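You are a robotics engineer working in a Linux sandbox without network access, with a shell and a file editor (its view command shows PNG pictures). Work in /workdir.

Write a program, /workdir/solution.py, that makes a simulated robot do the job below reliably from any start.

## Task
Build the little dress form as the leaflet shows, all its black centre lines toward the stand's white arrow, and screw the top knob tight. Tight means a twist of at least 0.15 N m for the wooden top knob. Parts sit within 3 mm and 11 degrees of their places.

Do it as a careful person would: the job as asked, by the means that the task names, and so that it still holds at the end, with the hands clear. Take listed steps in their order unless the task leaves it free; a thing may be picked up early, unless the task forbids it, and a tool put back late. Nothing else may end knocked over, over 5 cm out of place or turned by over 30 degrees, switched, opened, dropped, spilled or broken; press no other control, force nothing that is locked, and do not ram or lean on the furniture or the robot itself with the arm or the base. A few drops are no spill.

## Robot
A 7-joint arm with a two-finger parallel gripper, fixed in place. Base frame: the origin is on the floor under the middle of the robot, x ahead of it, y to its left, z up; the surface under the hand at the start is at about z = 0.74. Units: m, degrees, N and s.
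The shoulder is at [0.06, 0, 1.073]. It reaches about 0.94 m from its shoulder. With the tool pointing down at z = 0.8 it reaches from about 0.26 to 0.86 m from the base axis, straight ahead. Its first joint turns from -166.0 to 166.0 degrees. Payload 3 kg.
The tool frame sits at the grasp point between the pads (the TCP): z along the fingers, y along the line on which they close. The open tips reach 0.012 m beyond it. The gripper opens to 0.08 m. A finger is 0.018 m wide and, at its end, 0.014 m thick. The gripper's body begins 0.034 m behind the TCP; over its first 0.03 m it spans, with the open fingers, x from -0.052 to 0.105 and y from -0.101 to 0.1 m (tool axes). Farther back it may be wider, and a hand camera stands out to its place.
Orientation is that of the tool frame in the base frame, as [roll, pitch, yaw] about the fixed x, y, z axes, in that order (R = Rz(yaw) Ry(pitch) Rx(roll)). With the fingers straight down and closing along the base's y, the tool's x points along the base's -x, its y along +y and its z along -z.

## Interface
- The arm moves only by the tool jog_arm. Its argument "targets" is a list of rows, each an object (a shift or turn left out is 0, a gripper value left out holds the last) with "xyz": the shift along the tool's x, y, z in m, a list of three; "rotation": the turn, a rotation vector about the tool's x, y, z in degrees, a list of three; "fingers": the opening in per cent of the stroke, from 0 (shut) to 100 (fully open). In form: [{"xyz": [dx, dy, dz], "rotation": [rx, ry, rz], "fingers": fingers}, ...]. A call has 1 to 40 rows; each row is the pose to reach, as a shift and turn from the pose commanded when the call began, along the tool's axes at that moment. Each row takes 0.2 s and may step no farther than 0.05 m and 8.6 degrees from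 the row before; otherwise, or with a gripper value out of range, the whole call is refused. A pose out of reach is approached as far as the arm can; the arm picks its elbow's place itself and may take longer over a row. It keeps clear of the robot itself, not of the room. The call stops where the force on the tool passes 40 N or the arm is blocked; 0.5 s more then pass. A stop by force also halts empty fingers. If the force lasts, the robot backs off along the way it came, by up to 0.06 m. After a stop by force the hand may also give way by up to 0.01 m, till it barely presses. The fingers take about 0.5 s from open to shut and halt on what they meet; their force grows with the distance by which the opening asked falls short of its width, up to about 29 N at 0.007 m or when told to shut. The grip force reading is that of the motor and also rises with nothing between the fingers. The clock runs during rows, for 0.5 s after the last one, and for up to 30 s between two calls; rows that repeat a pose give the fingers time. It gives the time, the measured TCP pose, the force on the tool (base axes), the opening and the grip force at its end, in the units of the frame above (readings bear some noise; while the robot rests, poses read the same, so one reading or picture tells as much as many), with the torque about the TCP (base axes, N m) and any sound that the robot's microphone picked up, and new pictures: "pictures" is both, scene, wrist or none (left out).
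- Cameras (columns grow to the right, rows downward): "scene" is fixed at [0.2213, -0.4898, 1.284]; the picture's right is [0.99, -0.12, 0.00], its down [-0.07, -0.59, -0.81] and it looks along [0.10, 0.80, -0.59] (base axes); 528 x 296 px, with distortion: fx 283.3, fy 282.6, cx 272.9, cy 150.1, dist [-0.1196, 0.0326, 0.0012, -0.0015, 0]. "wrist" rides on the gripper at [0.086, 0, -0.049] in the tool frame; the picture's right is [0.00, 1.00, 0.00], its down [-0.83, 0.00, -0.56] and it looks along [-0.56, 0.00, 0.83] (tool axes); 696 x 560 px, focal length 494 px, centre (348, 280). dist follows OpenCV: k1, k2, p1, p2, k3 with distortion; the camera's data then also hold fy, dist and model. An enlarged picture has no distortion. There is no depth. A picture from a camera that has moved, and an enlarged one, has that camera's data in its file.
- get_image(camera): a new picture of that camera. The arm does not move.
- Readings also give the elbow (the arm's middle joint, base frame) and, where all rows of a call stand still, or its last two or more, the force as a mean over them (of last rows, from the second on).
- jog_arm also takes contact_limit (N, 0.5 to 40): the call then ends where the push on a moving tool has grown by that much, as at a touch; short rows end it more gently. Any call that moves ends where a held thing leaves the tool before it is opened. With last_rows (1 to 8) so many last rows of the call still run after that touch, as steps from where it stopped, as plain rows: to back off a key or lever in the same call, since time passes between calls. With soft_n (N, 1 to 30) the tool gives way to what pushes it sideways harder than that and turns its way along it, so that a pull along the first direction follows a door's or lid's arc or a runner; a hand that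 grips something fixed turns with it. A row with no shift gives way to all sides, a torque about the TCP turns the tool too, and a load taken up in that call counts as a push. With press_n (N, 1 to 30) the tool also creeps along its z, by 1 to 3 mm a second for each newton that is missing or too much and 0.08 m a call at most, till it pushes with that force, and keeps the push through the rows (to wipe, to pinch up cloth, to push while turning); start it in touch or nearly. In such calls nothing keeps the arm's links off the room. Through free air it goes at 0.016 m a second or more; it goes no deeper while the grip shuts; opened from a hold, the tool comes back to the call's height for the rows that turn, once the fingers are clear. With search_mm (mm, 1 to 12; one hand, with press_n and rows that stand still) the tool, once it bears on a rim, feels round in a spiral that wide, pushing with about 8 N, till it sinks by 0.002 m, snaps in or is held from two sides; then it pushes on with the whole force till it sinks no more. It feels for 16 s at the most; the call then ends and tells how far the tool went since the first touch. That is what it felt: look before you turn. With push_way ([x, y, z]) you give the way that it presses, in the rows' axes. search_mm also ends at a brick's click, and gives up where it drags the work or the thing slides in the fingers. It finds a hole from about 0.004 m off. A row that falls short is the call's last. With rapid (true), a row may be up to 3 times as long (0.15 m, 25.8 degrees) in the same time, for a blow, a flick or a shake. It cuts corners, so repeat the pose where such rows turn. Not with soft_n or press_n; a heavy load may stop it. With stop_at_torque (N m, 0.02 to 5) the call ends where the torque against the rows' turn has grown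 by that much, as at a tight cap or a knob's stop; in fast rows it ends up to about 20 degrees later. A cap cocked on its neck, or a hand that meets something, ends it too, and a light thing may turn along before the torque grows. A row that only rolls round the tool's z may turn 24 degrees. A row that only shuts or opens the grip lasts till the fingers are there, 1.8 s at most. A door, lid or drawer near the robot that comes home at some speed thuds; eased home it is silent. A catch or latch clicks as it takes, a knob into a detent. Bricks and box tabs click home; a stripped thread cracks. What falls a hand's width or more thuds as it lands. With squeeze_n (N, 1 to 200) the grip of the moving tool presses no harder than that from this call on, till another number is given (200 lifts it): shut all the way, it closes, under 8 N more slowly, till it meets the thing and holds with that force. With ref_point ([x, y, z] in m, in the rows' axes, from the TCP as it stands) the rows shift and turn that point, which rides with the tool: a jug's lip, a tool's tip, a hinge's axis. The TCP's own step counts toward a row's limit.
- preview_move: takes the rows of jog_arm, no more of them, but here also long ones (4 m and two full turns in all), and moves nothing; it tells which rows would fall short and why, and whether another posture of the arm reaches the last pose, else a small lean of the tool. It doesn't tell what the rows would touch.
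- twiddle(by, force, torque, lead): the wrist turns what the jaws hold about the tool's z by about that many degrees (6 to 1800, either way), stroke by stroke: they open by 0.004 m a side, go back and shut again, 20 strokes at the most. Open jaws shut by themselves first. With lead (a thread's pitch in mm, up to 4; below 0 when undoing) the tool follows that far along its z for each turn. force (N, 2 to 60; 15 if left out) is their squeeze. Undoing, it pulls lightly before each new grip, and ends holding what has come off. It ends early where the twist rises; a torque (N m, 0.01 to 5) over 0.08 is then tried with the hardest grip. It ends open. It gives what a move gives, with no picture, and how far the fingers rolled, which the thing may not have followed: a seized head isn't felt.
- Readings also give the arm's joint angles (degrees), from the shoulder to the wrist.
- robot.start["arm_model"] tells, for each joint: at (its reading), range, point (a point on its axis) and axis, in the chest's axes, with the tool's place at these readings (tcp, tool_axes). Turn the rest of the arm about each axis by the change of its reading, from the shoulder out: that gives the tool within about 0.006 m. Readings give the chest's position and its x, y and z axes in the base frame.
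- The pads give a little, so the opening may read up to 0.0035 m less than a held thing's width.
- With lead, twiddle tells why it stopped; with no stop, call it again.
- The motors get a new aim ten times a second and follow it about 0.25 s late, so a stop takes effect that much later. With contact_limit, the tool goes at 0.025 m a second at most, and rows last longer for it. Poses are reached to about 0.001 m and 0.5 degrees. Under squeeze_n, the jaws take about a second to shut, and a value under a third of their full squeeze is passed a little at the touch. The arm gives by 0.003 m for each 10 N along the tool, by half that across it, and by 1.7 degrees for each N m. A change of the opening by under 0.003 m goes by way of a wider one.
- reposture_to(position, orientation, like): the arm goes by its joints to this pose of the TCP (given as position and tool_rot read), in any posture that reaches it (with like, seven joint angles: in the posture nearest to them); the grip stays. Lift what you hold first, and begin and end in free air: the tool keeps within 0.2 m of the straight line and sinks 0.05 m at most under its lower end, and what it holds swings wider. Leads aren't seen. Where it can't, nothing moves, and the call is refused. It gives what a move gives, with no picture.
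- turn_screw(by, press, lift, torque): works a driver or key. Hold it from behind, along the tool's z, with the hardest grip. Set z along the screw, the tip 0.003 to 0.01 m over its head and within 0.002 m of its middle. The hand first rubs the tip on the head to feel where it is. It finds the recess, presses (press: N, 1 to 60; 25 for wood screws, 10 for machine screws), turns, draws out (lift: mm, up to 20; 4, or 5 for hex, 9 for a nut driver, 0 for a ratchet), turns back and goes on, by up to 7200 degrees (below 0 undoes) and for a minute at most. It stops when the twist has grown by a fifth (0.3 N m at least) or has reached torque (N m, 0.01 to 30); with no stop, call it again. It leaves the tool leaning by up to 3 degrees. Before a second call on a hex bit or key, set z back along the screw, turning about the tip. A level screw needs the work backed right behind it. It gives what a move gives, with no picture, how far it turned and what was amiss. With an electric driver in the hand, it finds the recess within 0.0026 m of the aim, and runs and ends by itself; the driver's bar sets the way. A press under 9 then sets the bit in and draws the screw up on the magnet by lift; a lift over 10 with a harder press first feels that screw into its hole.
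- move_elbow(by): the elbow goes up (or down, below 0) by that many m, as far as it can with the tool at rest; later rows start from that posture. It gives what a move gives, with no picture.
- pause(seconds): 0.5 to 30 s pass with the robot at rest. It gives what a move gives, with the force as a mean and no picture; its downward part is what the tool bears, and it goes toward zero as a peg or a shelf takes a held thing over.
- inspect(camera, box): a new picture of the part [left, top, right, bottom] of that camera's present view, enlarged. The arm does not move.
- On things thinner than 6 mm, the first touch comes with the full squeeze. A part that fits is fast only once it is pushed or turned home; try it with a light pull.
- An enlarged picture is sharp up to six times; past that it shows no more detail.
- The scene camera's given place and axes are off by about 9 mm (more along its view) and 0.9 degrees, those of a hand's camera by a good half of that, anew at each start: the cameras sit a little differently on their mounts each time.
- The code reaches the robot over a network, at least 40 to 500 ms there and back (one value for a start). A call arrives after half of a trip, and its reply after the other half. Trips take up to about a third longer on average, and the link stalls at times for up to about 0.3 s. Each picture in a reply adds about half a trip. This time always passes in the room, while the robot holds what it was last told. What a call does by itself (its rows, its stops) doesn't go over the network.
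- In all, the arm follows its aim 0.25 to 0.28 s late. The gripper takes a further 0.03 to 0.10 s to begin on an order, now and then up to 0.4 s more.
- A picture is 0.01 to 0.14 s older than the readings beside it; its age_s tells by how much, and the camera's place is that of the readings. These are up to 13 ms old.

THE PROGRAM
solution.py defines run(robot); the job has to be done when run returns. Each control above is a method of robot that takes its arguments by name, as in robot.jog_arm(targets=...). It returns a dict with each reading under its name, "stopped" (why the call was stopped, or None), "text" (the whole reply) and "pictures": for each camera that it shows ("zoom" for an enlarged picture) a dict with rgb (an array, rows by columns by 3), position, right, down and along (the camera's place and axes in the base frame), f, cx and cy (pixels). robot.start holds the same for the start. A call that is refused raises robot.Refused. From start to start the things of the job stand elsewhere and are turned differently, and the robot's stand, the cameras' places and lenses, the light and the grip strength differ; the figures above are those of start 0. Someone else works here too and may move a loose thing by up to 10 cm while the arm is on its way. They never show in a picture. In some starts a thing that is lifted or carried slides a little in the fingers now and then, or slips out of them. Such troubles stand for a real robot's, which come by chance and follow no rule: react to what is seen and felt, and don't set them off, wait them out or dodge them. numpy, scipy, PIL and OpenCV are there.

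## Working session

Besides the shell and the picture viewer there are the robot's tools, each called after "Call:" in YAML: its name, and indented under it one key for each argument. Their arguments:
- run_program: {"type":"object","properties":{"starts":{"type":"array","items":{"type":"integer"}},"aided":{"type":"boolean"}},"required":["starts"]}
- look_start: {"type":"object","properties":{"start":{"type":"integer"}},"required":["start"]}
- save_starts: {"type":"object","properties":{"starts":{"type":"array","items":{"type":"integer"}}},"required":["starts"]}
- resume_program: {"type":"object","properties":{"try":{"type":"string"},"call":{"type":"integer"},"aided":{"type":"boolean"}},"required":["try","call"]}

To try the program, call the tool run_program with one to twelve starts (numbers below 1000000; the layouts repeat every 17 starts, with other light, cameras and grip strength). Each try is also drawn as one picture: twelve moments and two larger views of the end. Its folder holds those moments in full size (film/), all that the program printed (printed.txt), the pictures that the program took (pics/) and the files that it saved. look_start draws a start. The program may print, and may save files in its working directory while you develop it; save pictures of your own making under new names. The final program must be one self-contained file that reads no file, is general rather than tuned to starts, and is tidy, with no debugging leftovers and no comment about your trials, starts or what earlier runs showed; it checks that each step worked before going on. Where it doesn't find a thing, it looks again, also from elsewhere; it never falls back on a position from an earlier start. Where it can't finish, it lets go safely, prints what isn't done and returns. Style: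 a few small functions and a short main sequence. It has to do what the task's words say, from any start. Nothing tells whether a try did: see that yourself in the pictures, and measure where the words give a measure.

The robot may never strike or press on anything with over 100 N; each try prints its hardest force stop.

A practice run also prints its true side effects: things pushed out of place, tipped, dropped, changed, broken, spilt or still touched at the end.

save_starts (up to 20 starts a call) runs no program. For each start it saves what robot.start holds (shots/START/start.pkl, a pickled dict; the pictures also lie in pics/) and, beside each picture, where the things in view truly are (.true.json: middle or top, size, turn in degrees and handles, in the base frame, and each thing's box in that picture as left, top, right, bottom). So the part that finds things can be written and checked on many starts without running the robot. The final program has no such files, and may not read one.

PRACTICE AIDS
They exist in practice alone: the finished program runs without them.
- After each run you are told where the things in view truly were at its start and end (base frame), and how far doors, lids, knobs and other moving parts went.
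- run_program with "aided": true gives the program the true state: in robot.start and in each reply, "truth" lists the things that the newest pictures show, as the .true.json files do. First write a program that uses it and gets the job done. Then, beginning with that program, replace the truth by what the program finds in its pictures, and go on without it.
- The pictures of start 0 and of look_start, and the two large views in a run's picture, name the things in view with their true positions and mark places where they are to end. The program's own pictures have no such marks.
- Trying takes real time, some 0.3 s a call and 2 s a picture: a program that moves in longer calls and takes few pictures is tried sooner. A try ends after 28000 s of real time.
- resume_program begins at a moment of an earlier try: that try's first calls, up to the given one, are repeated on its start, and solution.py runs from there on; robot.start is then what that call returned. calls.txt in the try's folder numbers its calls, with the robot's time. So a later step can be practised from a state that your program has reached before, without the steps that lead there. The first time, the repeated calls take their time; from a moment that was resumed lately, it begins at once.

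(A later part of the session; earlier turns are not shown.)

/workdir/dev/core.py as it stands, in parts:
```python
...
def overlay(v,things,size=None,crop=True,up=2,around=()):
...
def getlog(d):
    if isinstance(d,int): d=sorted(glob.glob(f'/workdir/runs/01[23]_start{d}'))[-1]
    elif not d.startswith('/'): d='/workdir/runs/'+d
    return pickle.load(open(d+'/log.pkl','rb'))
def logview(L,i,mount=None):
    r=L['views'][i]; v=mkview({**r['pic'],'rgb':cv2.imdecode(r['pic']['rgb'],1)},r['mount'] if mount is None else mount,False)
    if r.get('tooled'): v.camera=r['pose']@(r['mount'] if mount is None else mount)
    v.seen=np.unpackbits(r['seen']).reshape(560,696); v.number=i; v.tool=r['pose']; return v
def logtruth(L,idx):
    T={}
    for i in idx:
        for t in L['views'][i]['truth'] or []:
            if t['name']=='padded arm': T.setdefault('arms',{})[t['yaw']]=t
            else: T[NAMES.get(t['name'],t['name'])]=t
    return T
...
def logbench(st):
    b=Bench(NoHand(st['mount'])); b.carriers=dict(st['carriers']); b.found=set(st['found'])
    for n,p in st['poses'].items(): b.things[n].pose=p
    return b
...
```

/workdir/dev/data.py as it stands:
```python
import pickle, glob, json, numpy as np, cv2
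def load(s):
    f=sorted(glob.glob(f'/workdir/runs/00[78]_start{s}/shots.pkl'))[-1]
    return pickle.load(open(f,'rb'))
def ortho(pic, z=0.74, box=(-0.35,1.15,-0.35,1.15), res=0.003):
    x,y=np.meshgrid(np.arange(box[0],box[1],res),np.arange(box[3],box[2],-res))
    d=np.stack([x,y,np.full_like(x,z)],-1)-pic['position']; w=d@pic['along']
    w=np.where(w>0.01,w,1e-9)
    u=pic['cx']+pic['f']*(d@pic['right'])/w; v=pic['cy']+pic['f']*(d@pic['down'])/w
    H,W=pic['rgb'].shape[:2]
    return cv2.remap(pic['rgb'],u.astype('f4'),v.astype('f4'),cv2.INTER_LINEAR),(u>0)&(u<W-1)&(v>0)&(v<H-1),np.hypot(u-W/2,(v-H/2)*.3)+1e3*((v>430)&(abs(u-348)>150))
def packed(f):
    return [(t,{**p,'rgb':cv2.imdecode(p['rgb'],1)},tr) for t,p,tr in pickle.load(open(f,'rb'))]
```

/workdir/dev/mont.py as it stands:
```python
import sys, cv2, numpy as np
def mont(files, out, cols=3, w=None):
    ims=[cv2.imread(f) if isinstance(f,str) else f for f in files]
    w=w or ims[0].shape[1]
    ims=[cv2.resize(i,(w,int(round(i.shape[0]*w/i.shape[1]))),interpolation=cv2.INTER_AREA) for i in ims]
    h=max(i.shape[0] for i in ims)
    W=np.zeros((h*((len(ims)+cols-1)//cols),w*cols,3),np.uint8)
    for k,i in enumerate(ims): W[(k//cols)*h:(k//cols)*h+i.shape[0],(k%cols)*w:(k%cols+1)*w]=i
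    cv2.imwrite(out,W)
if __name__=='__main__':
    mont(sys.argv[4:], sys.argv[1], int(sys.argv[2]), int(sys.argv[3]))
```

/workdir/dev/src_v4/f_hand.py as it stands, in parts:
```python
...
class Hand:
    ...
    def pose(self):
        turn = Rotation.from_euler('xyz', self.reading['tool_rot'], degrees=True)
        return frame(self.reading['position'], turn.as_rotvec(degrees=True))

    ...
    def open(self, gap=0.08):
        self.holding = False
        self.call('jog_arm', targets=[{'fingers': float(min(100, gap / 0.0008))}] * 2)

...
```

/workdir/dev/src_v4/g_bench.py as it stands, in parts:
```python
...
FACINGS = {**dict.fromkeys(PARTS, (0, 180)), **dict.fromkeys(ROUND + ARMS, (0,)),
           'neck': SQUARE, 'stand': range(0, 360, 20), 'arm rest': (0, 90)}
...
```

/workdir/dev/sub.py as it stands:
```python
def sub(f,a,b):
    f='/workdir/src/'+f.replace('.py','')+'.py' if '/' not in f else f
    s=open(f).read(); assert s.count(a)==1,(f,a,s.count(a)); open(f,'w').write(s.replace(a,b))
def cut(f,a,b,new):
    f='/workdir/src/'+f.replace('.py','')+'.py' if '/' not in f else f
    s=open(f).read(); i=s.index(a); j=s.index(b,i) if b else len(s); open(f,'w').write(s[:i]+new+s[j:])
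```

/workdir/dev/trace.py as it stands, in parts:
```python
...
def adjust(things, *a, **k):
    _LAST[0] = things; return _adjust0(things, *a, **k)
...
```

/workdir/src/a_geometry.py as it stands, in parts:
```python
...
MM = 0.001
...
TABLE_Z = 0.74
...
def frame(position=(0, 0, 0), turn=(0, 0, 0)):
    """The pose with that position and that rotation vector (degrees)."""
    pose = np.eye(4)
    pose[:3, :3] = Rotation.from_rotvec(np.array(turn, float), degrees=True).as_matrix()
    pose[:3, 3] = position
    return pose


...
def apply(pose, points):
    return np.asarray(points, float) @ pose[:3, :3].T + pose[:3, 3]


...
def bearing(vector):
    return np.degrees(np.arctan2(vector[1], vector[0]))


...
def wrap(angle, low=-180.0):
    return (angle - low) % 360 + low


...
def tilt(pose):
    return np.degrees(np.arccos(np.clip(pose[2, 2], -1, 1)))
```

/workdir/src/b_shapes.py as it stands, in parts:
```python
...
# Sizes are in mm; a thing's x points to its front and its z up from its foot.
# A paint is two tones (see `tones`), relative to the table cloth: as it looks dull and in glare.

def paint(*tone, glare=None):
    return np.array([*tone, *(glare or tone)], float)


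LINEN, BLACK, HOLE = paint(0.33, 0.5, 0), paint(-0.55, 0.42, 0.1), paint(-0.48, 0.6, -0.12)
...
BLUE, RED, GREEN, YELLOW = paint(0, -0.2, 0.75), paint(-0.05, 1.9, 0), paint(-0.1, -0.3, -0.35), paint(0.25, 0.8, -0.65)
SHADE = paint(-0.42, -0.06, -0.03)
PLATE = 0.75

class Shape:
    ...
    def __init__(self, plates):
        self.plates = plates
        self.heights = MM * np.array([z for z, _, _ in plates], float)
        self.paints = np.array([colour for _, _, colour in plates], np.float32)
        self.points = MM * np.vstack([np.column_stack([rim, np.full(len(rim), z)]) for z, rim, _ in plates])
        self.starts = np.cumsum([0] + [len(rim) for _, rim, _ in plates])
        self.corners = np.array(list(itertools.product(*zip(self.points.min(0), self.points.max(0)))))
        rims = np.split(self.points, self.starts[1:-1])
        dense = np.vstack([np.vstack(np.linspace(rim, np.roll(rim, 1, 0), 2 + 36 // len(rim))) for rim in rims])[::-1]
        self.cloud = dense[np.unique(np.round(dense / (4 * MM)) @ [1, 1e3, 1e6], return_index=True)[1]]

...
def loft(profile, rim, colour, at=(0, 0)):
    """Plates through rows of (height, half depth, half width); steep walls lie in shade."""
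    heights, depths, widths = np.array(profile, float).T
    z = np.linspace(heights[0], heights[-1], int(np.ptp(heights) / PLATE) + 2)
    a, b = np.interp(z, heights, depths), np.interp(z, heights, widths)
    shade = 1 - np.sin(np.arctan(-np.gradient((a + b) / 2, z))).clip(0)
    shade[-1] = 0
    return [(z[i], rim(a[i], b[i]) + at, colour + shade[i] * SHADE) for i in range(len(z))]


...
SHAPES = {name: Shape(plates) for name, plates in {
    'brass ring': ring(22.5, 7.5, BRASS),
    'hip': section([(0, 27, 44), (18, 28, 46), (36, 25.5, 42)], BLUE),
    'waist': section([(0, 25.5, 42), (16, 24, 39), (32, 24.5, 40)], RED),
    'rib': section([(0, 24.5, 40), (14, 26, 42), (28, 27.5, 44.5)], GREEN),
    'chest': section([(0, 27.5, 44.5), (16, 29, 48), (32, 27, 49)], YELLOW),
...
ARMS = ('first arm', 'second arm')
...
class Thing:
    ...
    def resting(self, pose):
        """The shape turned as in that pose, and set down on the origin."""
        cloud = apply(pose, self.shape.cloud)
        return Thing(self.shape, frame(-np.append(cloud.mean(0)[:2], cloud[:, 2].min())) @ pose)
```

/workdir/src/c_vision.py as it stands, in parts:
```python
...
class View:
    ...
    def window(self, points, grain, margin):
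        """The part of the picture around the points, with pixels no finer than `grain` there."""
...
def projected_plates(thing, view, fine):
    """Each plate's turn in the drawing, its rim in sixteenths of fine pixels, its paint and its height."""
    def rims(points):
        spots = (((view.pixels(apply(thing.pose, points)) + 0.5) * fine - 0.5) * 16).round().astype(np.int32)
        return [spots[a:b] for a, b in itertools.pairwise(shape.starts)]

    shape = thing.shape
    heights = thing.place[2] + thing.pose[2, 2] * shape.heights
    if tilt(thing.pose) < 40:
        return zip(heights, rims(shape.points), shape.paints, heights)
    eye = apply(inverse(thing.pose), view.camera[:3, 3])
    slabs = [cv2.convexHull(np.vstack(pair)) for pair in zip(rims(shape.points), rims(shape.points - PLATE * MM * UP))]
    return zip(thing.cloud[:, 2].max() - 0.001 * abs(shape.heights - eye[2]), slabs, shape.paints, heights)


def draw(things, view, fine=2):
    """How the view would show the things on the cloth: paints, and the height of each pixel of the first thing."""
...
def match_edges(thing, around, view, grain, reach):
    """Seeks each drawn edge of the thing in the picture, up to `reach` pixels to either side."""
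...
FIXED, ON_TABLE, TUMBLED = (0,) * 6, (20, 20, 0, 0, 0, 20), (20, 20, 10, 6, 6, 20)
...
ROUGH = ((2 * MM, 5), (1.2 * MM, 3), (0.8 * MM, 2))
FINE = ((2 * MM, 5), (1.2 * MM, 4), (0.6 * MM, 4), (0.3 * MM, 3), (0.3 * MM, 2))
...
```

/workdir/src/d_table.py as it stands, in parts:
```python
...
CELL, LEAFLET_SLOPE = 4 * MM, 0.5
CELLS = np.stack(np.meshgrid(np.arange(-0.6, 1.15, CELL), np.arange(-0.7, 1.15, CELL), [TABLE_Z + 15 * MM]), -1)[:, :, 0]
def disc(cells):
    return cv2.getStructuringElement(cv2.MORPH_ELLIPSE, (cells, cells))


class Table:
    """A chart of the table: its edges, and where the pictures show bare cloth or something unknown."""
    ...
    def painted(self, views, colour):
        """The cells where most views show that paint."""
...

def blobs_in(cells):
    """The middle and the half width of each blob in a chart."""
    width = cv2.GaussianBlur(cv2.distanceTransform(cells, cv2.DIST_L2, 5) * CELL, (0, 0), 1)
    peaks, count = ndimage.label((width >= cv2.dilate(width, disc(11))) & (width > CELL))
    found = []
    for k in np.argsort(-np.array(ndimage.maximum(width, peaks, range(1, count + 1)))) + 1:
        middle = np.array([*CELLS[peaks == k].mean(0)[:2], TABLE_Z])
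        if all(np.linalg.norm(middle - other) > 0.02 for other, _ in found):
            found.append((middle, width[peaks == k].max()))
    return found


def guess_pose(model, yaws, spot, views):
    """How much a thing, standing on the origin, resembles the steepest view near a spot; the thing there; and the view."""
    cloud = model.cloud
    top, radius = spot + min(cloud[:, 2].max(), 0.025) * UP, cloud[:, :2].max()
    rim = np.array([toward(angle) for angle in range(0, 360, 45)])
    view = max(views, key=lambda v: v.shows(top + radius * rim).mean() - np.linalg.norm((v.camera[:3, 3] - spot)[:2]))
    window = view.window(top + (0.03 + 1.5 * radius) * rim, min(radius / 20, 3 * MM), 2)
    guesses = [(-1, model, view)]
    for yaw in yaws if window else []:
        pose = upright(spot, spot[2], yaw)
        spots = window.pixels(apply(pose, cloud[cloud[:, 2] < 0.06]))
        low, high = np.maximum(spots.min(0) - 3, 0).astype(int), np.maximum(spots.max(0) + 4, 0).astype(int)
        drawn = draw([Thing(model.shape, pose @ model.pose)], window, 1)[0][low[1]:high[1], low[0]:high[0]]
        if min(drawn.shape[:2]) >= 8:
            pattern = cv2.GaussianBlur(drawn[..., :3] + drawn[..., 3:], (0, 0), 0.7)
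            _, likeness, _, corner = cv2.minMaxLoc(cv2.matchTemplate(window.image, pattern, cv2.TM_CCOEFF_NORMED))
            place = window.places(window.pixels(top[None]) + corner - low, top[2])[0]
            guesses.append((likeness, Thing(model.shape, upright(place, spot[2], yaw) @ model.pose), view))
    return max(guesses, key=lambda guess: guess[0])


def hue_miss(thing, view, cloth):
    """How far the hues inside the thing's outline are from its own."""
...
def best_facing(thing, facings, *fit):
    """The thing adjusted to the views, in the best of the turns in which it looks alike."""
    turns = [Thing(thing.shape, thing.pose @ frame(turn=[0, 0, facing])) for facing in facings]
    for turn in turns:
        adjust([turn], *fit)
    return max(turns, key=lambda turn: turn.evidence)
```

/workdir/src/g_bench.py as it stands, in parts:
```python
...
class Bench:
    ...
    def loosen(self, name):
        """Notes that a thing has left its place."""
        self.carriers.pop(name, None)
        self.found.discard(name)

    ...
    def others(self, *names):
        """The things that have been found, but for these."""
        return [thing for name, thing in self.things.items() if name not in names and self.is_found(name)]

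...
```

View /workdir/m.png

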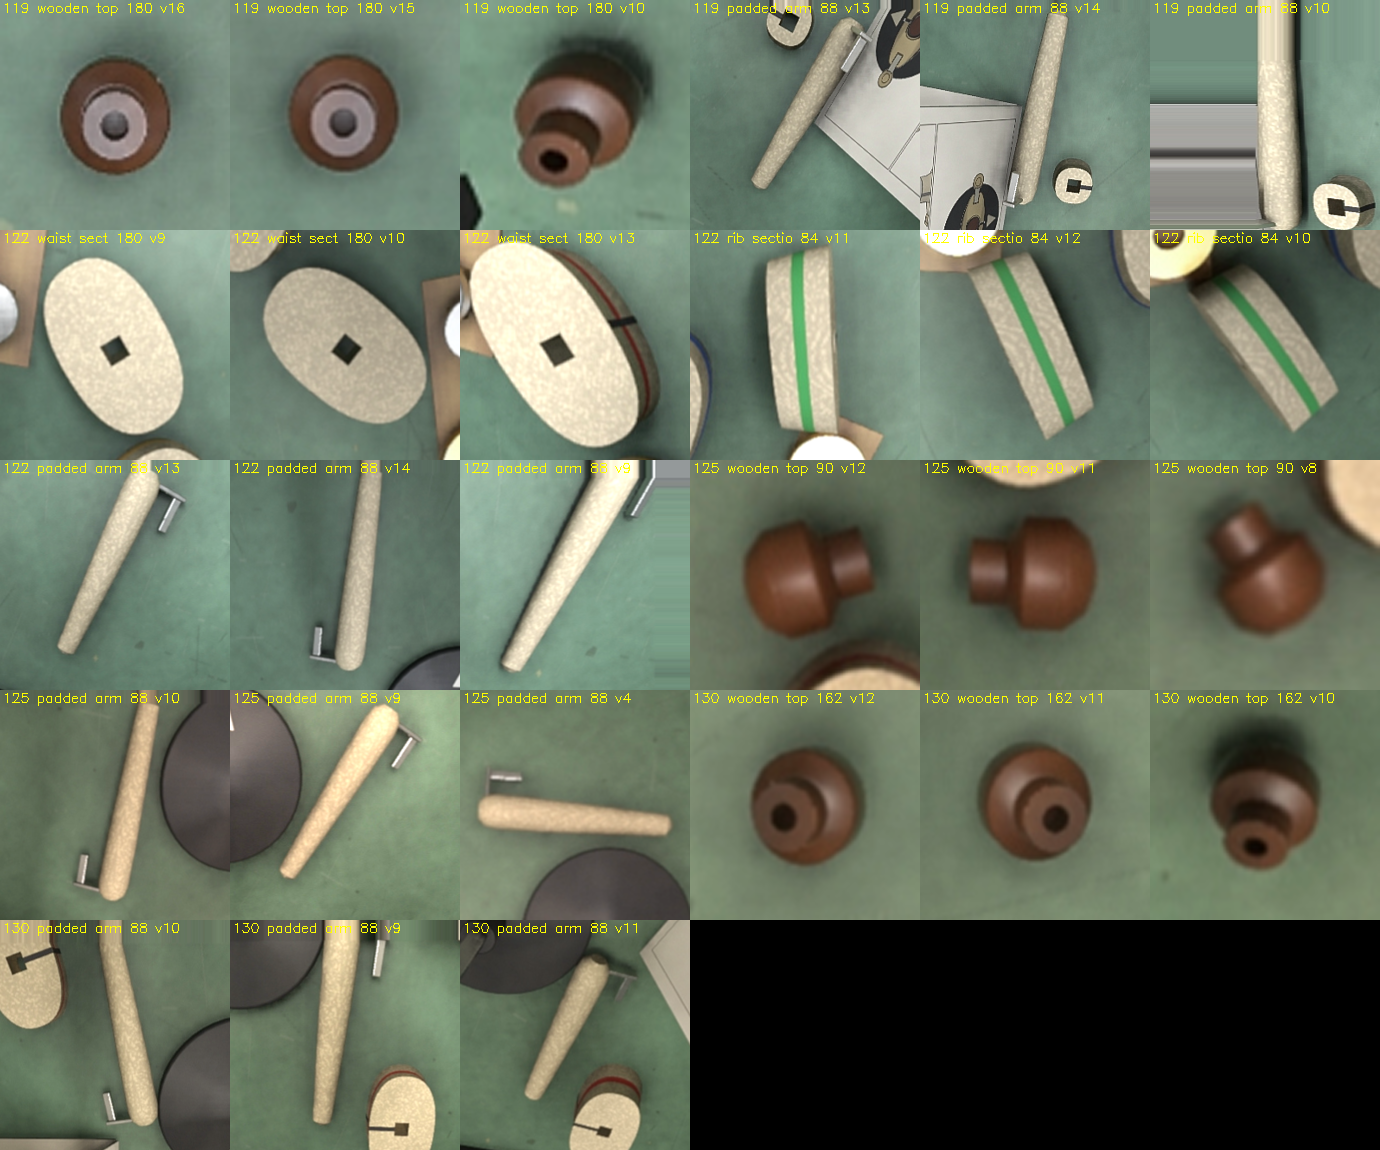

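```bash
cd /workdir; cat > dev/r4.py <<'EOF'
exec(open('/workdir/dev/core.py').read())
D=pickle.load(open('dev/dropped.pkl','rb'))
def case(s,name):
    L=getlog(f'041_start{s}'); i0,call,_=L['mark']; b=logbench(D[s][0]); n=len(L['views']); b.table=D[s][1]
    V=[logview(L,i,b.hand.mount) for i in range(i0,n)]
    far=[v for v in V if v.tool[2,3]>1.15][:6]; close=[v for v in V if v.tool[2,3]<1.1]
    T=logtruth(L,range(i0,n)); t=max(T['arms'].values(),key=lambda t:t['tilt']) if name in ARMS else T[name]
    def look_from(poses):
        c=np.mean([p[:3,3] for p in poses],0)
        return [v for v in close if np.linalg.norm(v.tool[:2,3]-c[:2])<.07]
    b.look_from=look_from; b.loosen(name)
    return b,far,t
def desc(th,t):
    mid=apply(th.pose,(th.shape.points.min(0)+th.shape.points.max(0))/2)
    return f"err {np.round((mid-t['centre'])*1e3,1)} tilt {tilt(th.pose):.0f}/{t['tilt']:.0f} dyaw {wrap(bearing(th.pose[:,0])-t['yaw']+90):.0f} agr {th.agreement:.2f} ev {th.evidence:.0f}"
CASES=[(122,'waist'),(122,'rib'),(122,'knob'),(128,'knob'),(125,'knob'),(130,'knob'),(119,'knob'),(119,'hip'),(119,'shoulder')]+[(s,'second arm') for s in (119,122,123,125,130)]
def one(c):
    b,far,t=case(*c); name=c[1]; out=[f'== {c}']
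    table = Table(far, b.others())
    blobs = blobs_in(table.covered) + blobs_in(table.painted(far, np.median(SHAPES[name].paints, 0)))
    out.append('  blobs '+str(len(blobs))+' near '+str([(np.round((p-t['centre'])[:2]*1e3).tolist(),round(float(w)*1e3)) for p,w in blobs if np.linalg.norm((p-t['centre'])[:2])<.08]))
    near=[(p,w) for p,w in blobs if np.linalg.norm((p-t['centre'])[:2])<.08]
    for lie in LIES[name]:
        model=b.things[name].resting(lie)
        for p,w in near[:3]:
            l,th,v=guess_pose(model,range(0,360,12),p,far); s=f'   lie {tilt(lie):.0f} like {l:.2f} hue {hue_miss(th,v,table.cloth):.2f} {desc(th,t)}'
            adjust([th],[v],ROUGH[:2]); s+=f' -> {th.agreement:.2f} hue {hue_miss(th,v,table.cloth):.2f}'
            th=best_facing(th,FACINGS[name],far,ROUGH,TUMBLED,b.others()); out.append(s+' -> '+desc(th,t))
    print('\n'.join(out),flush=True)
if __name__=='__main__':
    with Pool(2) as p: p.map(one,[CASES[i] for i in (0,1,4,5,9,10,12,13)],1)
EOF
time python3 dev/r4.py
```

```text
== (122, 'rib')
  blobs 43 near [([4.0, 3.0], 17), ([-4.0, 15.0], 13)]
   lie 0 like 0.47 hue 0.03 err [ -3.6 -75.  -12. ] tilt 0/84 dyaw -50 agr 0.00 ev 0 -> 0.24 hue 0.02 -> err [  4.8 -87.3 -13.5] tilt 5/84 dyaw -28 agr 0.39 ev -45
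   lie 0 like 0.34 hue 0.18 err [ 42.9  -5.9 -12. ] tilt 0/84 dyaw -170 agr 0.00 ev 0 -> 0.21 hue 0.18 -> err [ 42.3  -5.  -17.8] tilt 7/84 dyaw 180 agr 0.20 ev -394
   lie 180 like 0.57 hue 0.03 err [ -1.7 -79.  -12. ] tilt 180/84 dyaw -14 agr 0.00 ev 0 -> 0.25 hue 0.02 -> err [  2.6 -86.4  -9. ] tilt 177/84 dyaw 161 agr 0.29 ev -140
   lie 180 like 0.36 hue 0.38 err [  6.7  81.3 -12. ] tilt 180/84 dyaw 166 agr 0.00 ev 0 -> 0.06 hue 0.38 -> err [ 14.4  80.5 -11.7] tilt 180/84 dyaw -14 agr 0.07 ev -850
   lie 90 like 0.54 hue 0.09 err [ 0.7 -1.4  1.5] tilt 90/84 dyaw -2 agr 0.00 ev 0 -> 0.51 hue 0.09 -> err [ 0.6 -0.8  0.7] tilt 98/84 dyaw 153 agr 0.20 ev -528
   lie 90 like 0.53 hue 0.09 err [-0.3 -3.4  1.5] tilt 90/84 dyaw -2 agr 0.00 ev 0 -> 0.50 hue 0.09 -> err [ 0.5 -1.   0.2] tilt 99/84 dyaw 154 agr 0.20 ev -541
== (125, 'knob')
  blobs 17 near [([6.0, 2.0], 10), ([-2.0, 2.0], 8)]
   lie 0 like 0.78 hue 0.14 err [-1.1  0.4  1.5] tilt 0/90 dyaw 175 agr 0.00 ev 0 -> 0.62 hue 0.14 -> err [ 0.   0.1 -4.6] tilt 8/90 dyaw 165 agr 0.65 ev 88
   lie 0 like 0.79 hue 0.15 err [-1.3  1.3  1.5] tilt 0/90 dyaw -77 agr 0.00 ev 0 -> 0.63 hue 0.14 -> err [ 0.2  0.2 -4.7] tilt 7/90 dyaw -88 agr 0.65 ev 84
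   lie 180 like 0.76 hue 0.16 err [-0.4  1.1  1.5] tilt 180/90 dyaw 43 agr 0.00 ev 0 -> 0.47 hue 0.15 -> err [0.1 0.7 1.4] tilt 177/90 dyaw 7 agr 0.49 ev 25
   lie 180 like 0.76 hue 0.16 err [-0.6  0.7  1.5] tilt 180/90 dyaw 7 agr 0.00 ev 0 -> 0.45 hue 0.15 -> err [-0.2  0.7  1.4] tilt 177/90 dyaw -23 agr 0.50 ev 31
   lie 90 like 0.80 hue 0.15 err [-0.4 -0.3 -0.5] tilt 90/90 dyaw -173 agr 0.00 ev 0 -> 0.66 hue 0.15 -> err [-0.8 -0.3 -1.6] tilt 73/90 dyaw 139 agr 0.67 ev 106
   lie 90 like 0.80 hue 0.15 err [-1.  -0.4 -0.5] tilt 90/90 dyaw 175 agr 0.00 ev 0 -> 0.66 hue 0.15 -> err [-0.8 -0.2 -1.7] tilt 73/90 dyaw 136 agr 0.67 ev 110
== (122, 'waist')
  blobs 44 near [([0.0, 2.0], 25), ([-4.0, 2.0], 27), ([-44.0, -42.0], 16)]
   lie 0 like 0.58 hue 0.02 err [0.5 0.4 0. ] tilt 0/180 dyaw -3 agr 0.00 ev 0 -> 0.40 hue 0.02 -> err [ 0.3 -0.6  2.3] tilt 6/180 dyaw -178 agr 0.51 ev 114
   lie 0 like 0.59 hue 0.02 err [0.7 1.3 0. ] tilt 0/180 dyaw -3 agr 0.00 ev 0 -> 0.41 hue 0.02 -> err [ 0.2 -0.7  2.3] tilt 6/180 dyaw -178 agr 0.51 ev 119
   lie 0 like 0.58 hue 0.02 err [-5.8  1.7  0. ] tilt 0/180 dyaw -15 agr 0.00 ev 0 -> 0.51 hue 0.02 -> err [ 0.2 -0.6  2.4] tilt 6/180 dyaw -178 agr 0.51 ev 117
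   lie 180 like 0.63 hue 0.02 err [ 0.5 -0.3  0. ] tilt 180/180 dyaw 177 agr 0.00 ev 0 -> 0.63 hue 0.02 -> err [ 0.5 -0.6 -0.2] tilt 180/180 dyaw -180 agr 0.76 ev 549
   lie 180 like 0.63 hue 0.02 err [-0.9 -1.8  0. ] tilt 180/180 dyaw -171 agr 0.00 ev 0 -> 0.61 hue 0.02 -> err [ 0.5 -0.6 -0.2] tilt 180/180 dyaw -180 agr 0.76 ev 550
   lie 180 like 0.58 hue 0.02 err [-6.   0.9  0. ] tilt 180/180 dyaw 165 agr 0.00 ev 0 -> 0.71 hue 0.02 -> err [ 0.4 -0.6 -0.2] tilt 180/180 dyaw -180 agr 0.77 ev 547
   lie 90 like 0.38 hue 0.24 err [-45.8 -31.4   9.3] tilt 90/180 dyaw 129 agr 0.00 ev 0 -> 0.27 hue 0.24 -> err [-44.7 -30.1  11.7] tilt 79/180 dyaw 113 agr 0.16 ev -562
   lie 90 like 0.38 hue 0.24 err [-45.6 -30.4   9.3] tilt 90/180 dyaw 129 agr 0.00 ev 0 -> 0.28 hue 0.24 -> err [-44.9 -30.4  11.7] tilt 79/180 dyaw 116 agr 0.15 ev -559
   lie 90 like 0.44 hue 0.19 err [-87.5 -12.3   9.3] tilt 90/180 dyaw 141 agr 0.00 ev 0 -> 0.29 hue 0.19 -> err [-88.7  -8.2   2.7] tilt 103/180 dyaw -45 agr 0.17 ev -562
== (130, 'knob')
  blobs 21 near [([4.0, 4.0], 10), ([4.0, 4.0], 5)]
   lie 0 like 0.86 hue 0.29 err [ 1.8  1.4 -0.5] tilt 0/162 dyaw 83 agr 0.00 ev 0 -> 0.69 hue 0.28 -> err [-0.7  0.3 -2.3] tilt 7/162 dyaw 56 agr 0.68 ev 108
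   lie 0 like 0.86 hue 0.29 err [ 1.8  1.4 -0.5] tilt 0/162 dyaw 83 agr 0.00 ev 0 -> 0.69 hue 0.28 -> err [-0.7  0.3 -2.3] tilt 7/162 dyaw 56 agr 0.68 ev 108
   lie 180 like 0.85 hue 0.26 err [-0.3  0.4 -0.5] tilt 180/162 dyaw 59 agr 0.00 ev 0 -> 0.55 hue 0.27 -> err [-0.7  1.1  1.4] tilt 176/162 dyaw 34 agr 0.56 ev 65
   lie 180 like 0.85 hue 0.26 err [-0.3  0.4 -0.5] tilt 180/162 dyaw 59 agr 0.00 ev 0 -> 0.55 hue 0.27 -> err [-0.7  1.1  1.4] tilt 176/162 dyaw 34 agr 0.56 ev 65
   lie 90 like 0.79 hue 0.28 err [ 1.6  1.2 -2.5] tilt 90/162 dyaw -169 agr 0.00 ev 0 -> 0.60 hue 0.28 -> err [ 1.9  1.8 -0.8] tilt 95/162 dyaw 73 agr 0.56 ev 57
   lie 90 like 0.79 hue 0.28 err [ 1.6  1.2 -2.5] tilt 90/162 dyaw -169 agr 0.00 ev 0 -> 0.60 hue 0.28 -> err [ 1.9  1.8 -0.8] tilt 95/162 dyaw 73 agr 0.56 ev 57
== (119, 'second arm')
  blobs 47 near [([-6.0, 42.0], 37), ([-62.0, 2.0], 15)]
   lie 88 like 0.39 hue 0.09 err [  9.    1.8 -11.1] tilt 88/88 dyaw 99 agr 0.00 ev 0 -> 0.41 hue 0.09 -> err [  5.3   3.7 -11. ] tilt 87/88 dyaw 100 agr 0.37 ev -124
   lie 88 like 0.39 hue 0.09 err [-13.4  -2.4 -11.1] tilt 88/88 dyaw -81 agr 0.00 ev 0 -> 0.26 hue 0.09 -> err [-10.5  -6.2 -11.5] tilt 89/88 dyaw -78 agr 0.28 ev -268
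   lie 88 like 0.48 hue 0.09 err [ -5.1  -7.7 -11.1] tilt 88/88 dyaw -83 agr 0.00 ev 0 -> 0.41 hue 0.09 -> err [ -7.3  -8.  -13.6] tilt 87/88 dyaw -82 agr 0.38 ev -107
   lie 88 like 0.44 hue 0.09 err [-11.8  -4.9 -11.1] tilt 88/88 dyaw -83 agr 0.00 ev 0 -> 0.41 hue 0.09 -> err [ -7.3  -8.  -13.6] tilt 87/88 dyaw -82 agr 0.38 ev -108
== (122, 'second arm')
  blobs 44 near [([-34.0, 39.0], 13), ([-38.0, 35.0], 12)]
   lie 88 like 0.69 hue 0.08 err [ 1.  -2.  -0.1] tilt 88/88 dyaw 95 agr 0.00 ev 0 -> 0.57 hue 0.08 -> err [ 0.4 -2.4  1.2] tilt 88/88 dyaw 90 agr 0.52 ev 105
   lie 88 like 0.68 hue 0.08 err [ 0.3 -1.5 -0.1] tilt 88/88 dyaw 95 agr 0.00 ev 0 -> 0.57 hue 0.08 -> err [ 0.3 -2.4  1.2] tilt 88/88 dyaw 90 agr 0.52 ev 104
   lie 88 like 0.60 hue 0.08 err [-14.8  -9.7  -0.1] tilt 88/88 dyaw -87 agr 0.00 ev 0 -> 0.45 hue 0.08 -> err [-14.1 -12.5  -2.4] tilt 87/88 dyaw -92 agr 0.40 ev -75
   lie 88 like 0.61 hue 0.08 err [-13.4 -11.   -0.1] tilt 88/88 dyaw -87 agr 0.00 ev 0 -> 0.45 hue 0.08 -> err [-14.1 -12.5  -2.4] tilt 87/88 dyaw -92 agr 0.40 ev -75
== (125, 'second arm')
  blobs 36 near [([-37.0, 34.0], 14), ([-41.0, 30.0], 12)]
   lie 88 like 0.65 hue 0.06 err [-3.4  1.8 -0.1] tilt 88/88 dyaw 87 agr 0.00 ev 0 -> 0.56 hue 0.06 -> err [-0.8 -0.3 -2.1] tilt 91/88 dyaw 89 agr 0.52 ev 57
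   lie 88 like 0.65 hue 0.06 err [-2.3  3.8 -0.1] tilt 88/88 dyaw 87 agr 0.00 ev 0 -> 0.56 hue 0.06 -> err [-0.9 -0.3 -2. ] tilt 91/88 dyaw 89 agr 0.52 ev 58
   lie 88 like 0.55 hue 0.06 err [-3.6  3.2 -0.1] tilt 88/88 dyaw 85 agr 0.00 ev 0 -> 0.30 hue 0.06 -> err [-3.2  1.5 -2.3] tilt 89/88 dyaw 93 agr 0.36 ev -74
   lie 88 like 0.54 hue 0.06 err [-4.2  3.1 -0.1] tilt 88/88 dyaw 85 agr 0.00 ev 0 -> 0.30 hue 0.06 -> err [-3.2  1.5 -2.1] tilt 89/88 dyaw 93 agr 0.36 ev -71
== (130, 'second arm')
  blobs 42 near [([-43.0, 31.0], 11), ([21.0, -21.0], 8), ([77.0, 19.0], 24)]
   lie 88 like 0.47 hue 0.08 err [-4.   4.9 -0.1] tilt 88/88 dyaw 86 agr 0.00 ev 0 -> 0.47 hue 0.08 -> err [ 1.2 -1.2 -0.5] tilt 86/88 dyaw 90 agr 0.48 ev 44
   lie 88 like 0.55 hue 0.08 err [ 2.6 -3.5 -0.1] tilt 88/88 dyaw 86 agr 0.00 ev 0 -> 0.50 hue 0.08 -> err [ 1.3 -1.3 -0.6] tilt 86/88 dyaw 90 agr 0.48 ev 42
   lie 88 like 0.52 hue 0.08 err [12.7 -6.4 -0.1] tilt 88/88 dyaw 86 agr 0.00 ev 0 -> 0.39 hue 0.08 -> err [11.5 -8.1 -0.5] tilt 89/88 dyaw 89 agr 0.39 ev -90
   lie 88 like 0.45 hue 0.08 err [-15.3 -10.6  -0.1] tilt 88/88 dyaw -96 agr 0.00 ev 0 -> 0.36 hue 0.08 -> err [ -8.9 -15.8  -2. ] tilt 86/88 dyaw -93 agr 0.37 ev -124
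   lie 88 like 0.52 hue 0.08 err [ -4.8 -18.3  -0.1] tilt 88/88 dyaw -96 agr 0.00 ev 0 -> 0.38 hue 0.08 -> err [ -8.9 -15.9  -2.1] tilt 86/88 dyaw -93 agr 0.38 ev -116
   lie 88 like 0.50 hue 0.08 err [  3.1 -19.5  -0.1] tilt 88/88 dyaw -96 agr 0.00 ev 0 -> 0.39 hue 0.08 -> err [  1.  -22.4  -1.5] tilt 87/88 dyaw -92 agr 0.38 ev -115
real	0m10.492s
user	0m17.819s
sys	0m0.424s
```

```bash
cd /workdir; cat > /tmp/e3.py <<'EOF'
exec(open('/workdir/dev/sub.py').read())
sub('b_shapes', '''# A paint is two tones (see `tones`), relative to the table cloth: as it looks dull and in glare.

def paint(*tone, glare=None):
    return np.array([*tone, *(glare or tone)], float)
''', '''# A paint is two tones (see `tones`), relative to the table cloth: as it looks dull and in glare.
# Its last number tells how steep the painted wall is, from 0 to 1.

def paint(*tone, glare=None):
    return np.array([*tone, *(glare or tone), 0], float)
''')
sub('b_shapes', "SHADE = paint(-0.42, -0.06, -0.03)\n", "SHADE, STEEP = paint(-0.42, -0.06, -0.03)[:6], np.eye(7)[6]\n")
sub('b_shapes', '''        self.paints = np.array([colour for _, _, colour in plates], np.float32)
''', '''        self.colours, self.steepness = np.split(np.array([colour for _, _, colour in plates]), [6], 1)
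''')
sub('b_shapes', '''half width); steep walls lie in shade."""''', '''half width)."""''')
sub('b_shapes', '''    shade = 1 - np.sin(np.arctan(-np.gradient((a + b) / 2, z))).clip(0)
    shade[-1] = 0
    return [(z[i], rim(a[i], b[i]) + at, colour + shade[i] * SHADE) for i in range(len(z))]''', '''    steepness = np.append(1 - np.sin(np.arctan(-np.gradient((a + b) / 2, z)[:-1])).clip(0), 0)
    return [(z[i], rim(a[i], b[i]) + at, colour + steepness[i] * STEEP) for i in range(len(z))]''')
sub('c_vision', '''        return zip(heights, rims(shape.points), shape.paints, heights)
''', '''        return zip(heights, rims(shape.points), shape.colours + shape.steepness * SHADE, heights)
    shade = shape.steepness if tilt(thing.pose) > 140 else np.repeat([[0, 0.6]], 3, 1) + (1 - shape.steepness) * np.repeat([[1, 0]], 3, 1)
''')
sub('c_vision', "slabs, shape.paints, heights)", "slabs, shape.colours + shade * SHADE, heights)")
sub('g_bench', "np.median(SHAPES[name].paints, 0)", "np.median(SHAPES[name].colours, 0)")
cut('d_table', "def blobs_in(", "def guess_pose", '''def blobs_in(*charts):
    """The middle and the half width of each blob in the charts."""
    found = []
    for cells in charts:
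        width = cv2.GaussianBlur(cv2.distanceTransform(cells, cv2.DIST_L2, 5) * CELL, (0, 0), 1)
        peaks, count = ndimage.label((width >= cv2.dilate(width, disc(11))) & (width > CELL))
        for k in np.argsort(-np.array(ndimage.maximum(width, peaks, range(1, count + 1)))) + 1:
            middle = np.array([*CELLS[peaks == k].mean(0)[:2], TABLE_Z])
            if all(np.linalg.norm(middle - other) > 0.02 for other, _ in found):
                found.append((middle, width[peaks == k].max()))
    return found


''')
sub('g_bench', "blobs_in(table.covered) + blobs_in(table.painted(views, np.median(SHAPES[name].colours, 0)))", "blobs_in(table.painted(views, np.median(SHAPES[name].colours, 0)), table.covered)")
EOF
python3 /tmp/e3.py; sed -i 's/\.paints, 0/.colours, 0/' dev/r4.py
cat > dev/r5.py <<'EOF'
exec(open('/workdir/dev/r4.py').read().split('def one')[0])
pics=[]
for c,lie in (((122,'rib'),2),((122,'second arm'),0),((125,'knob'),2),((130,'knob'),1)):
    b,far,t=case(*c); name=c[1]; close=b.look_from([frame(t['centre'])])
    th=guess_pose(b.things[name].resting(LIES[name][lie]),range(0,360,12),np.array([*t['centre'][:2],TABLE_Z]),close)[1]
    th=best_facing(th,FACINGS[name],close+far,FINE,TUMBLED,b.others()); print(c,desc(th,t))
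    for v in close[:1]+sorted(far,key=lambda v:np.linalg.norm(v.camera[:3,3]-t['centre']))[:2]:
        e=match_edges(th,b.others(),v,.6*MM,3); print('   ',None if e is None else e.agreement.mean().round(2))
        w=v.window(th.cloud,.6*MM,8)
        if w is None: continue
        d,_=draw([th,*b.others()],w)
        def show(x): return cv2.resize(np.clip(128+110*np.dstack([x[...,0]+x[...,2]*.6,x[...,0],x[...,0]+x[...,1]*.4]),0,255).astype('u1'),(220,220))
        pics+=[overlay(v,[th],220),show(d[...,:3])]
mont(pics,'m.png',6)
EOF
python3 dev/r5.py
```

```text
(122, 'rib') err [ 0.3 -0.6 -1.9] tilt 93/84 dyaw -35 agr 0.63 ev 656
    0.6
    0.71
    0.55
(122, 'second arm') err [-0.6 -1.8  0.3] tilt 88/88 dyaw 90 agr 0.73 ev 755
    0.69
    0.74
    0.76
(125, 'knob') err [-0.4  0.2 -1.8] tilt 55/90 dyaw 151 agr 0.71 ev 202
    0.68
    0.72
    0.76
(130, 'knob') err [-0.3  0.8  0.4] tilt 170/162 dyaw 79 agr 0.55 ev 114
    0.49
    0.56
    0.56
```

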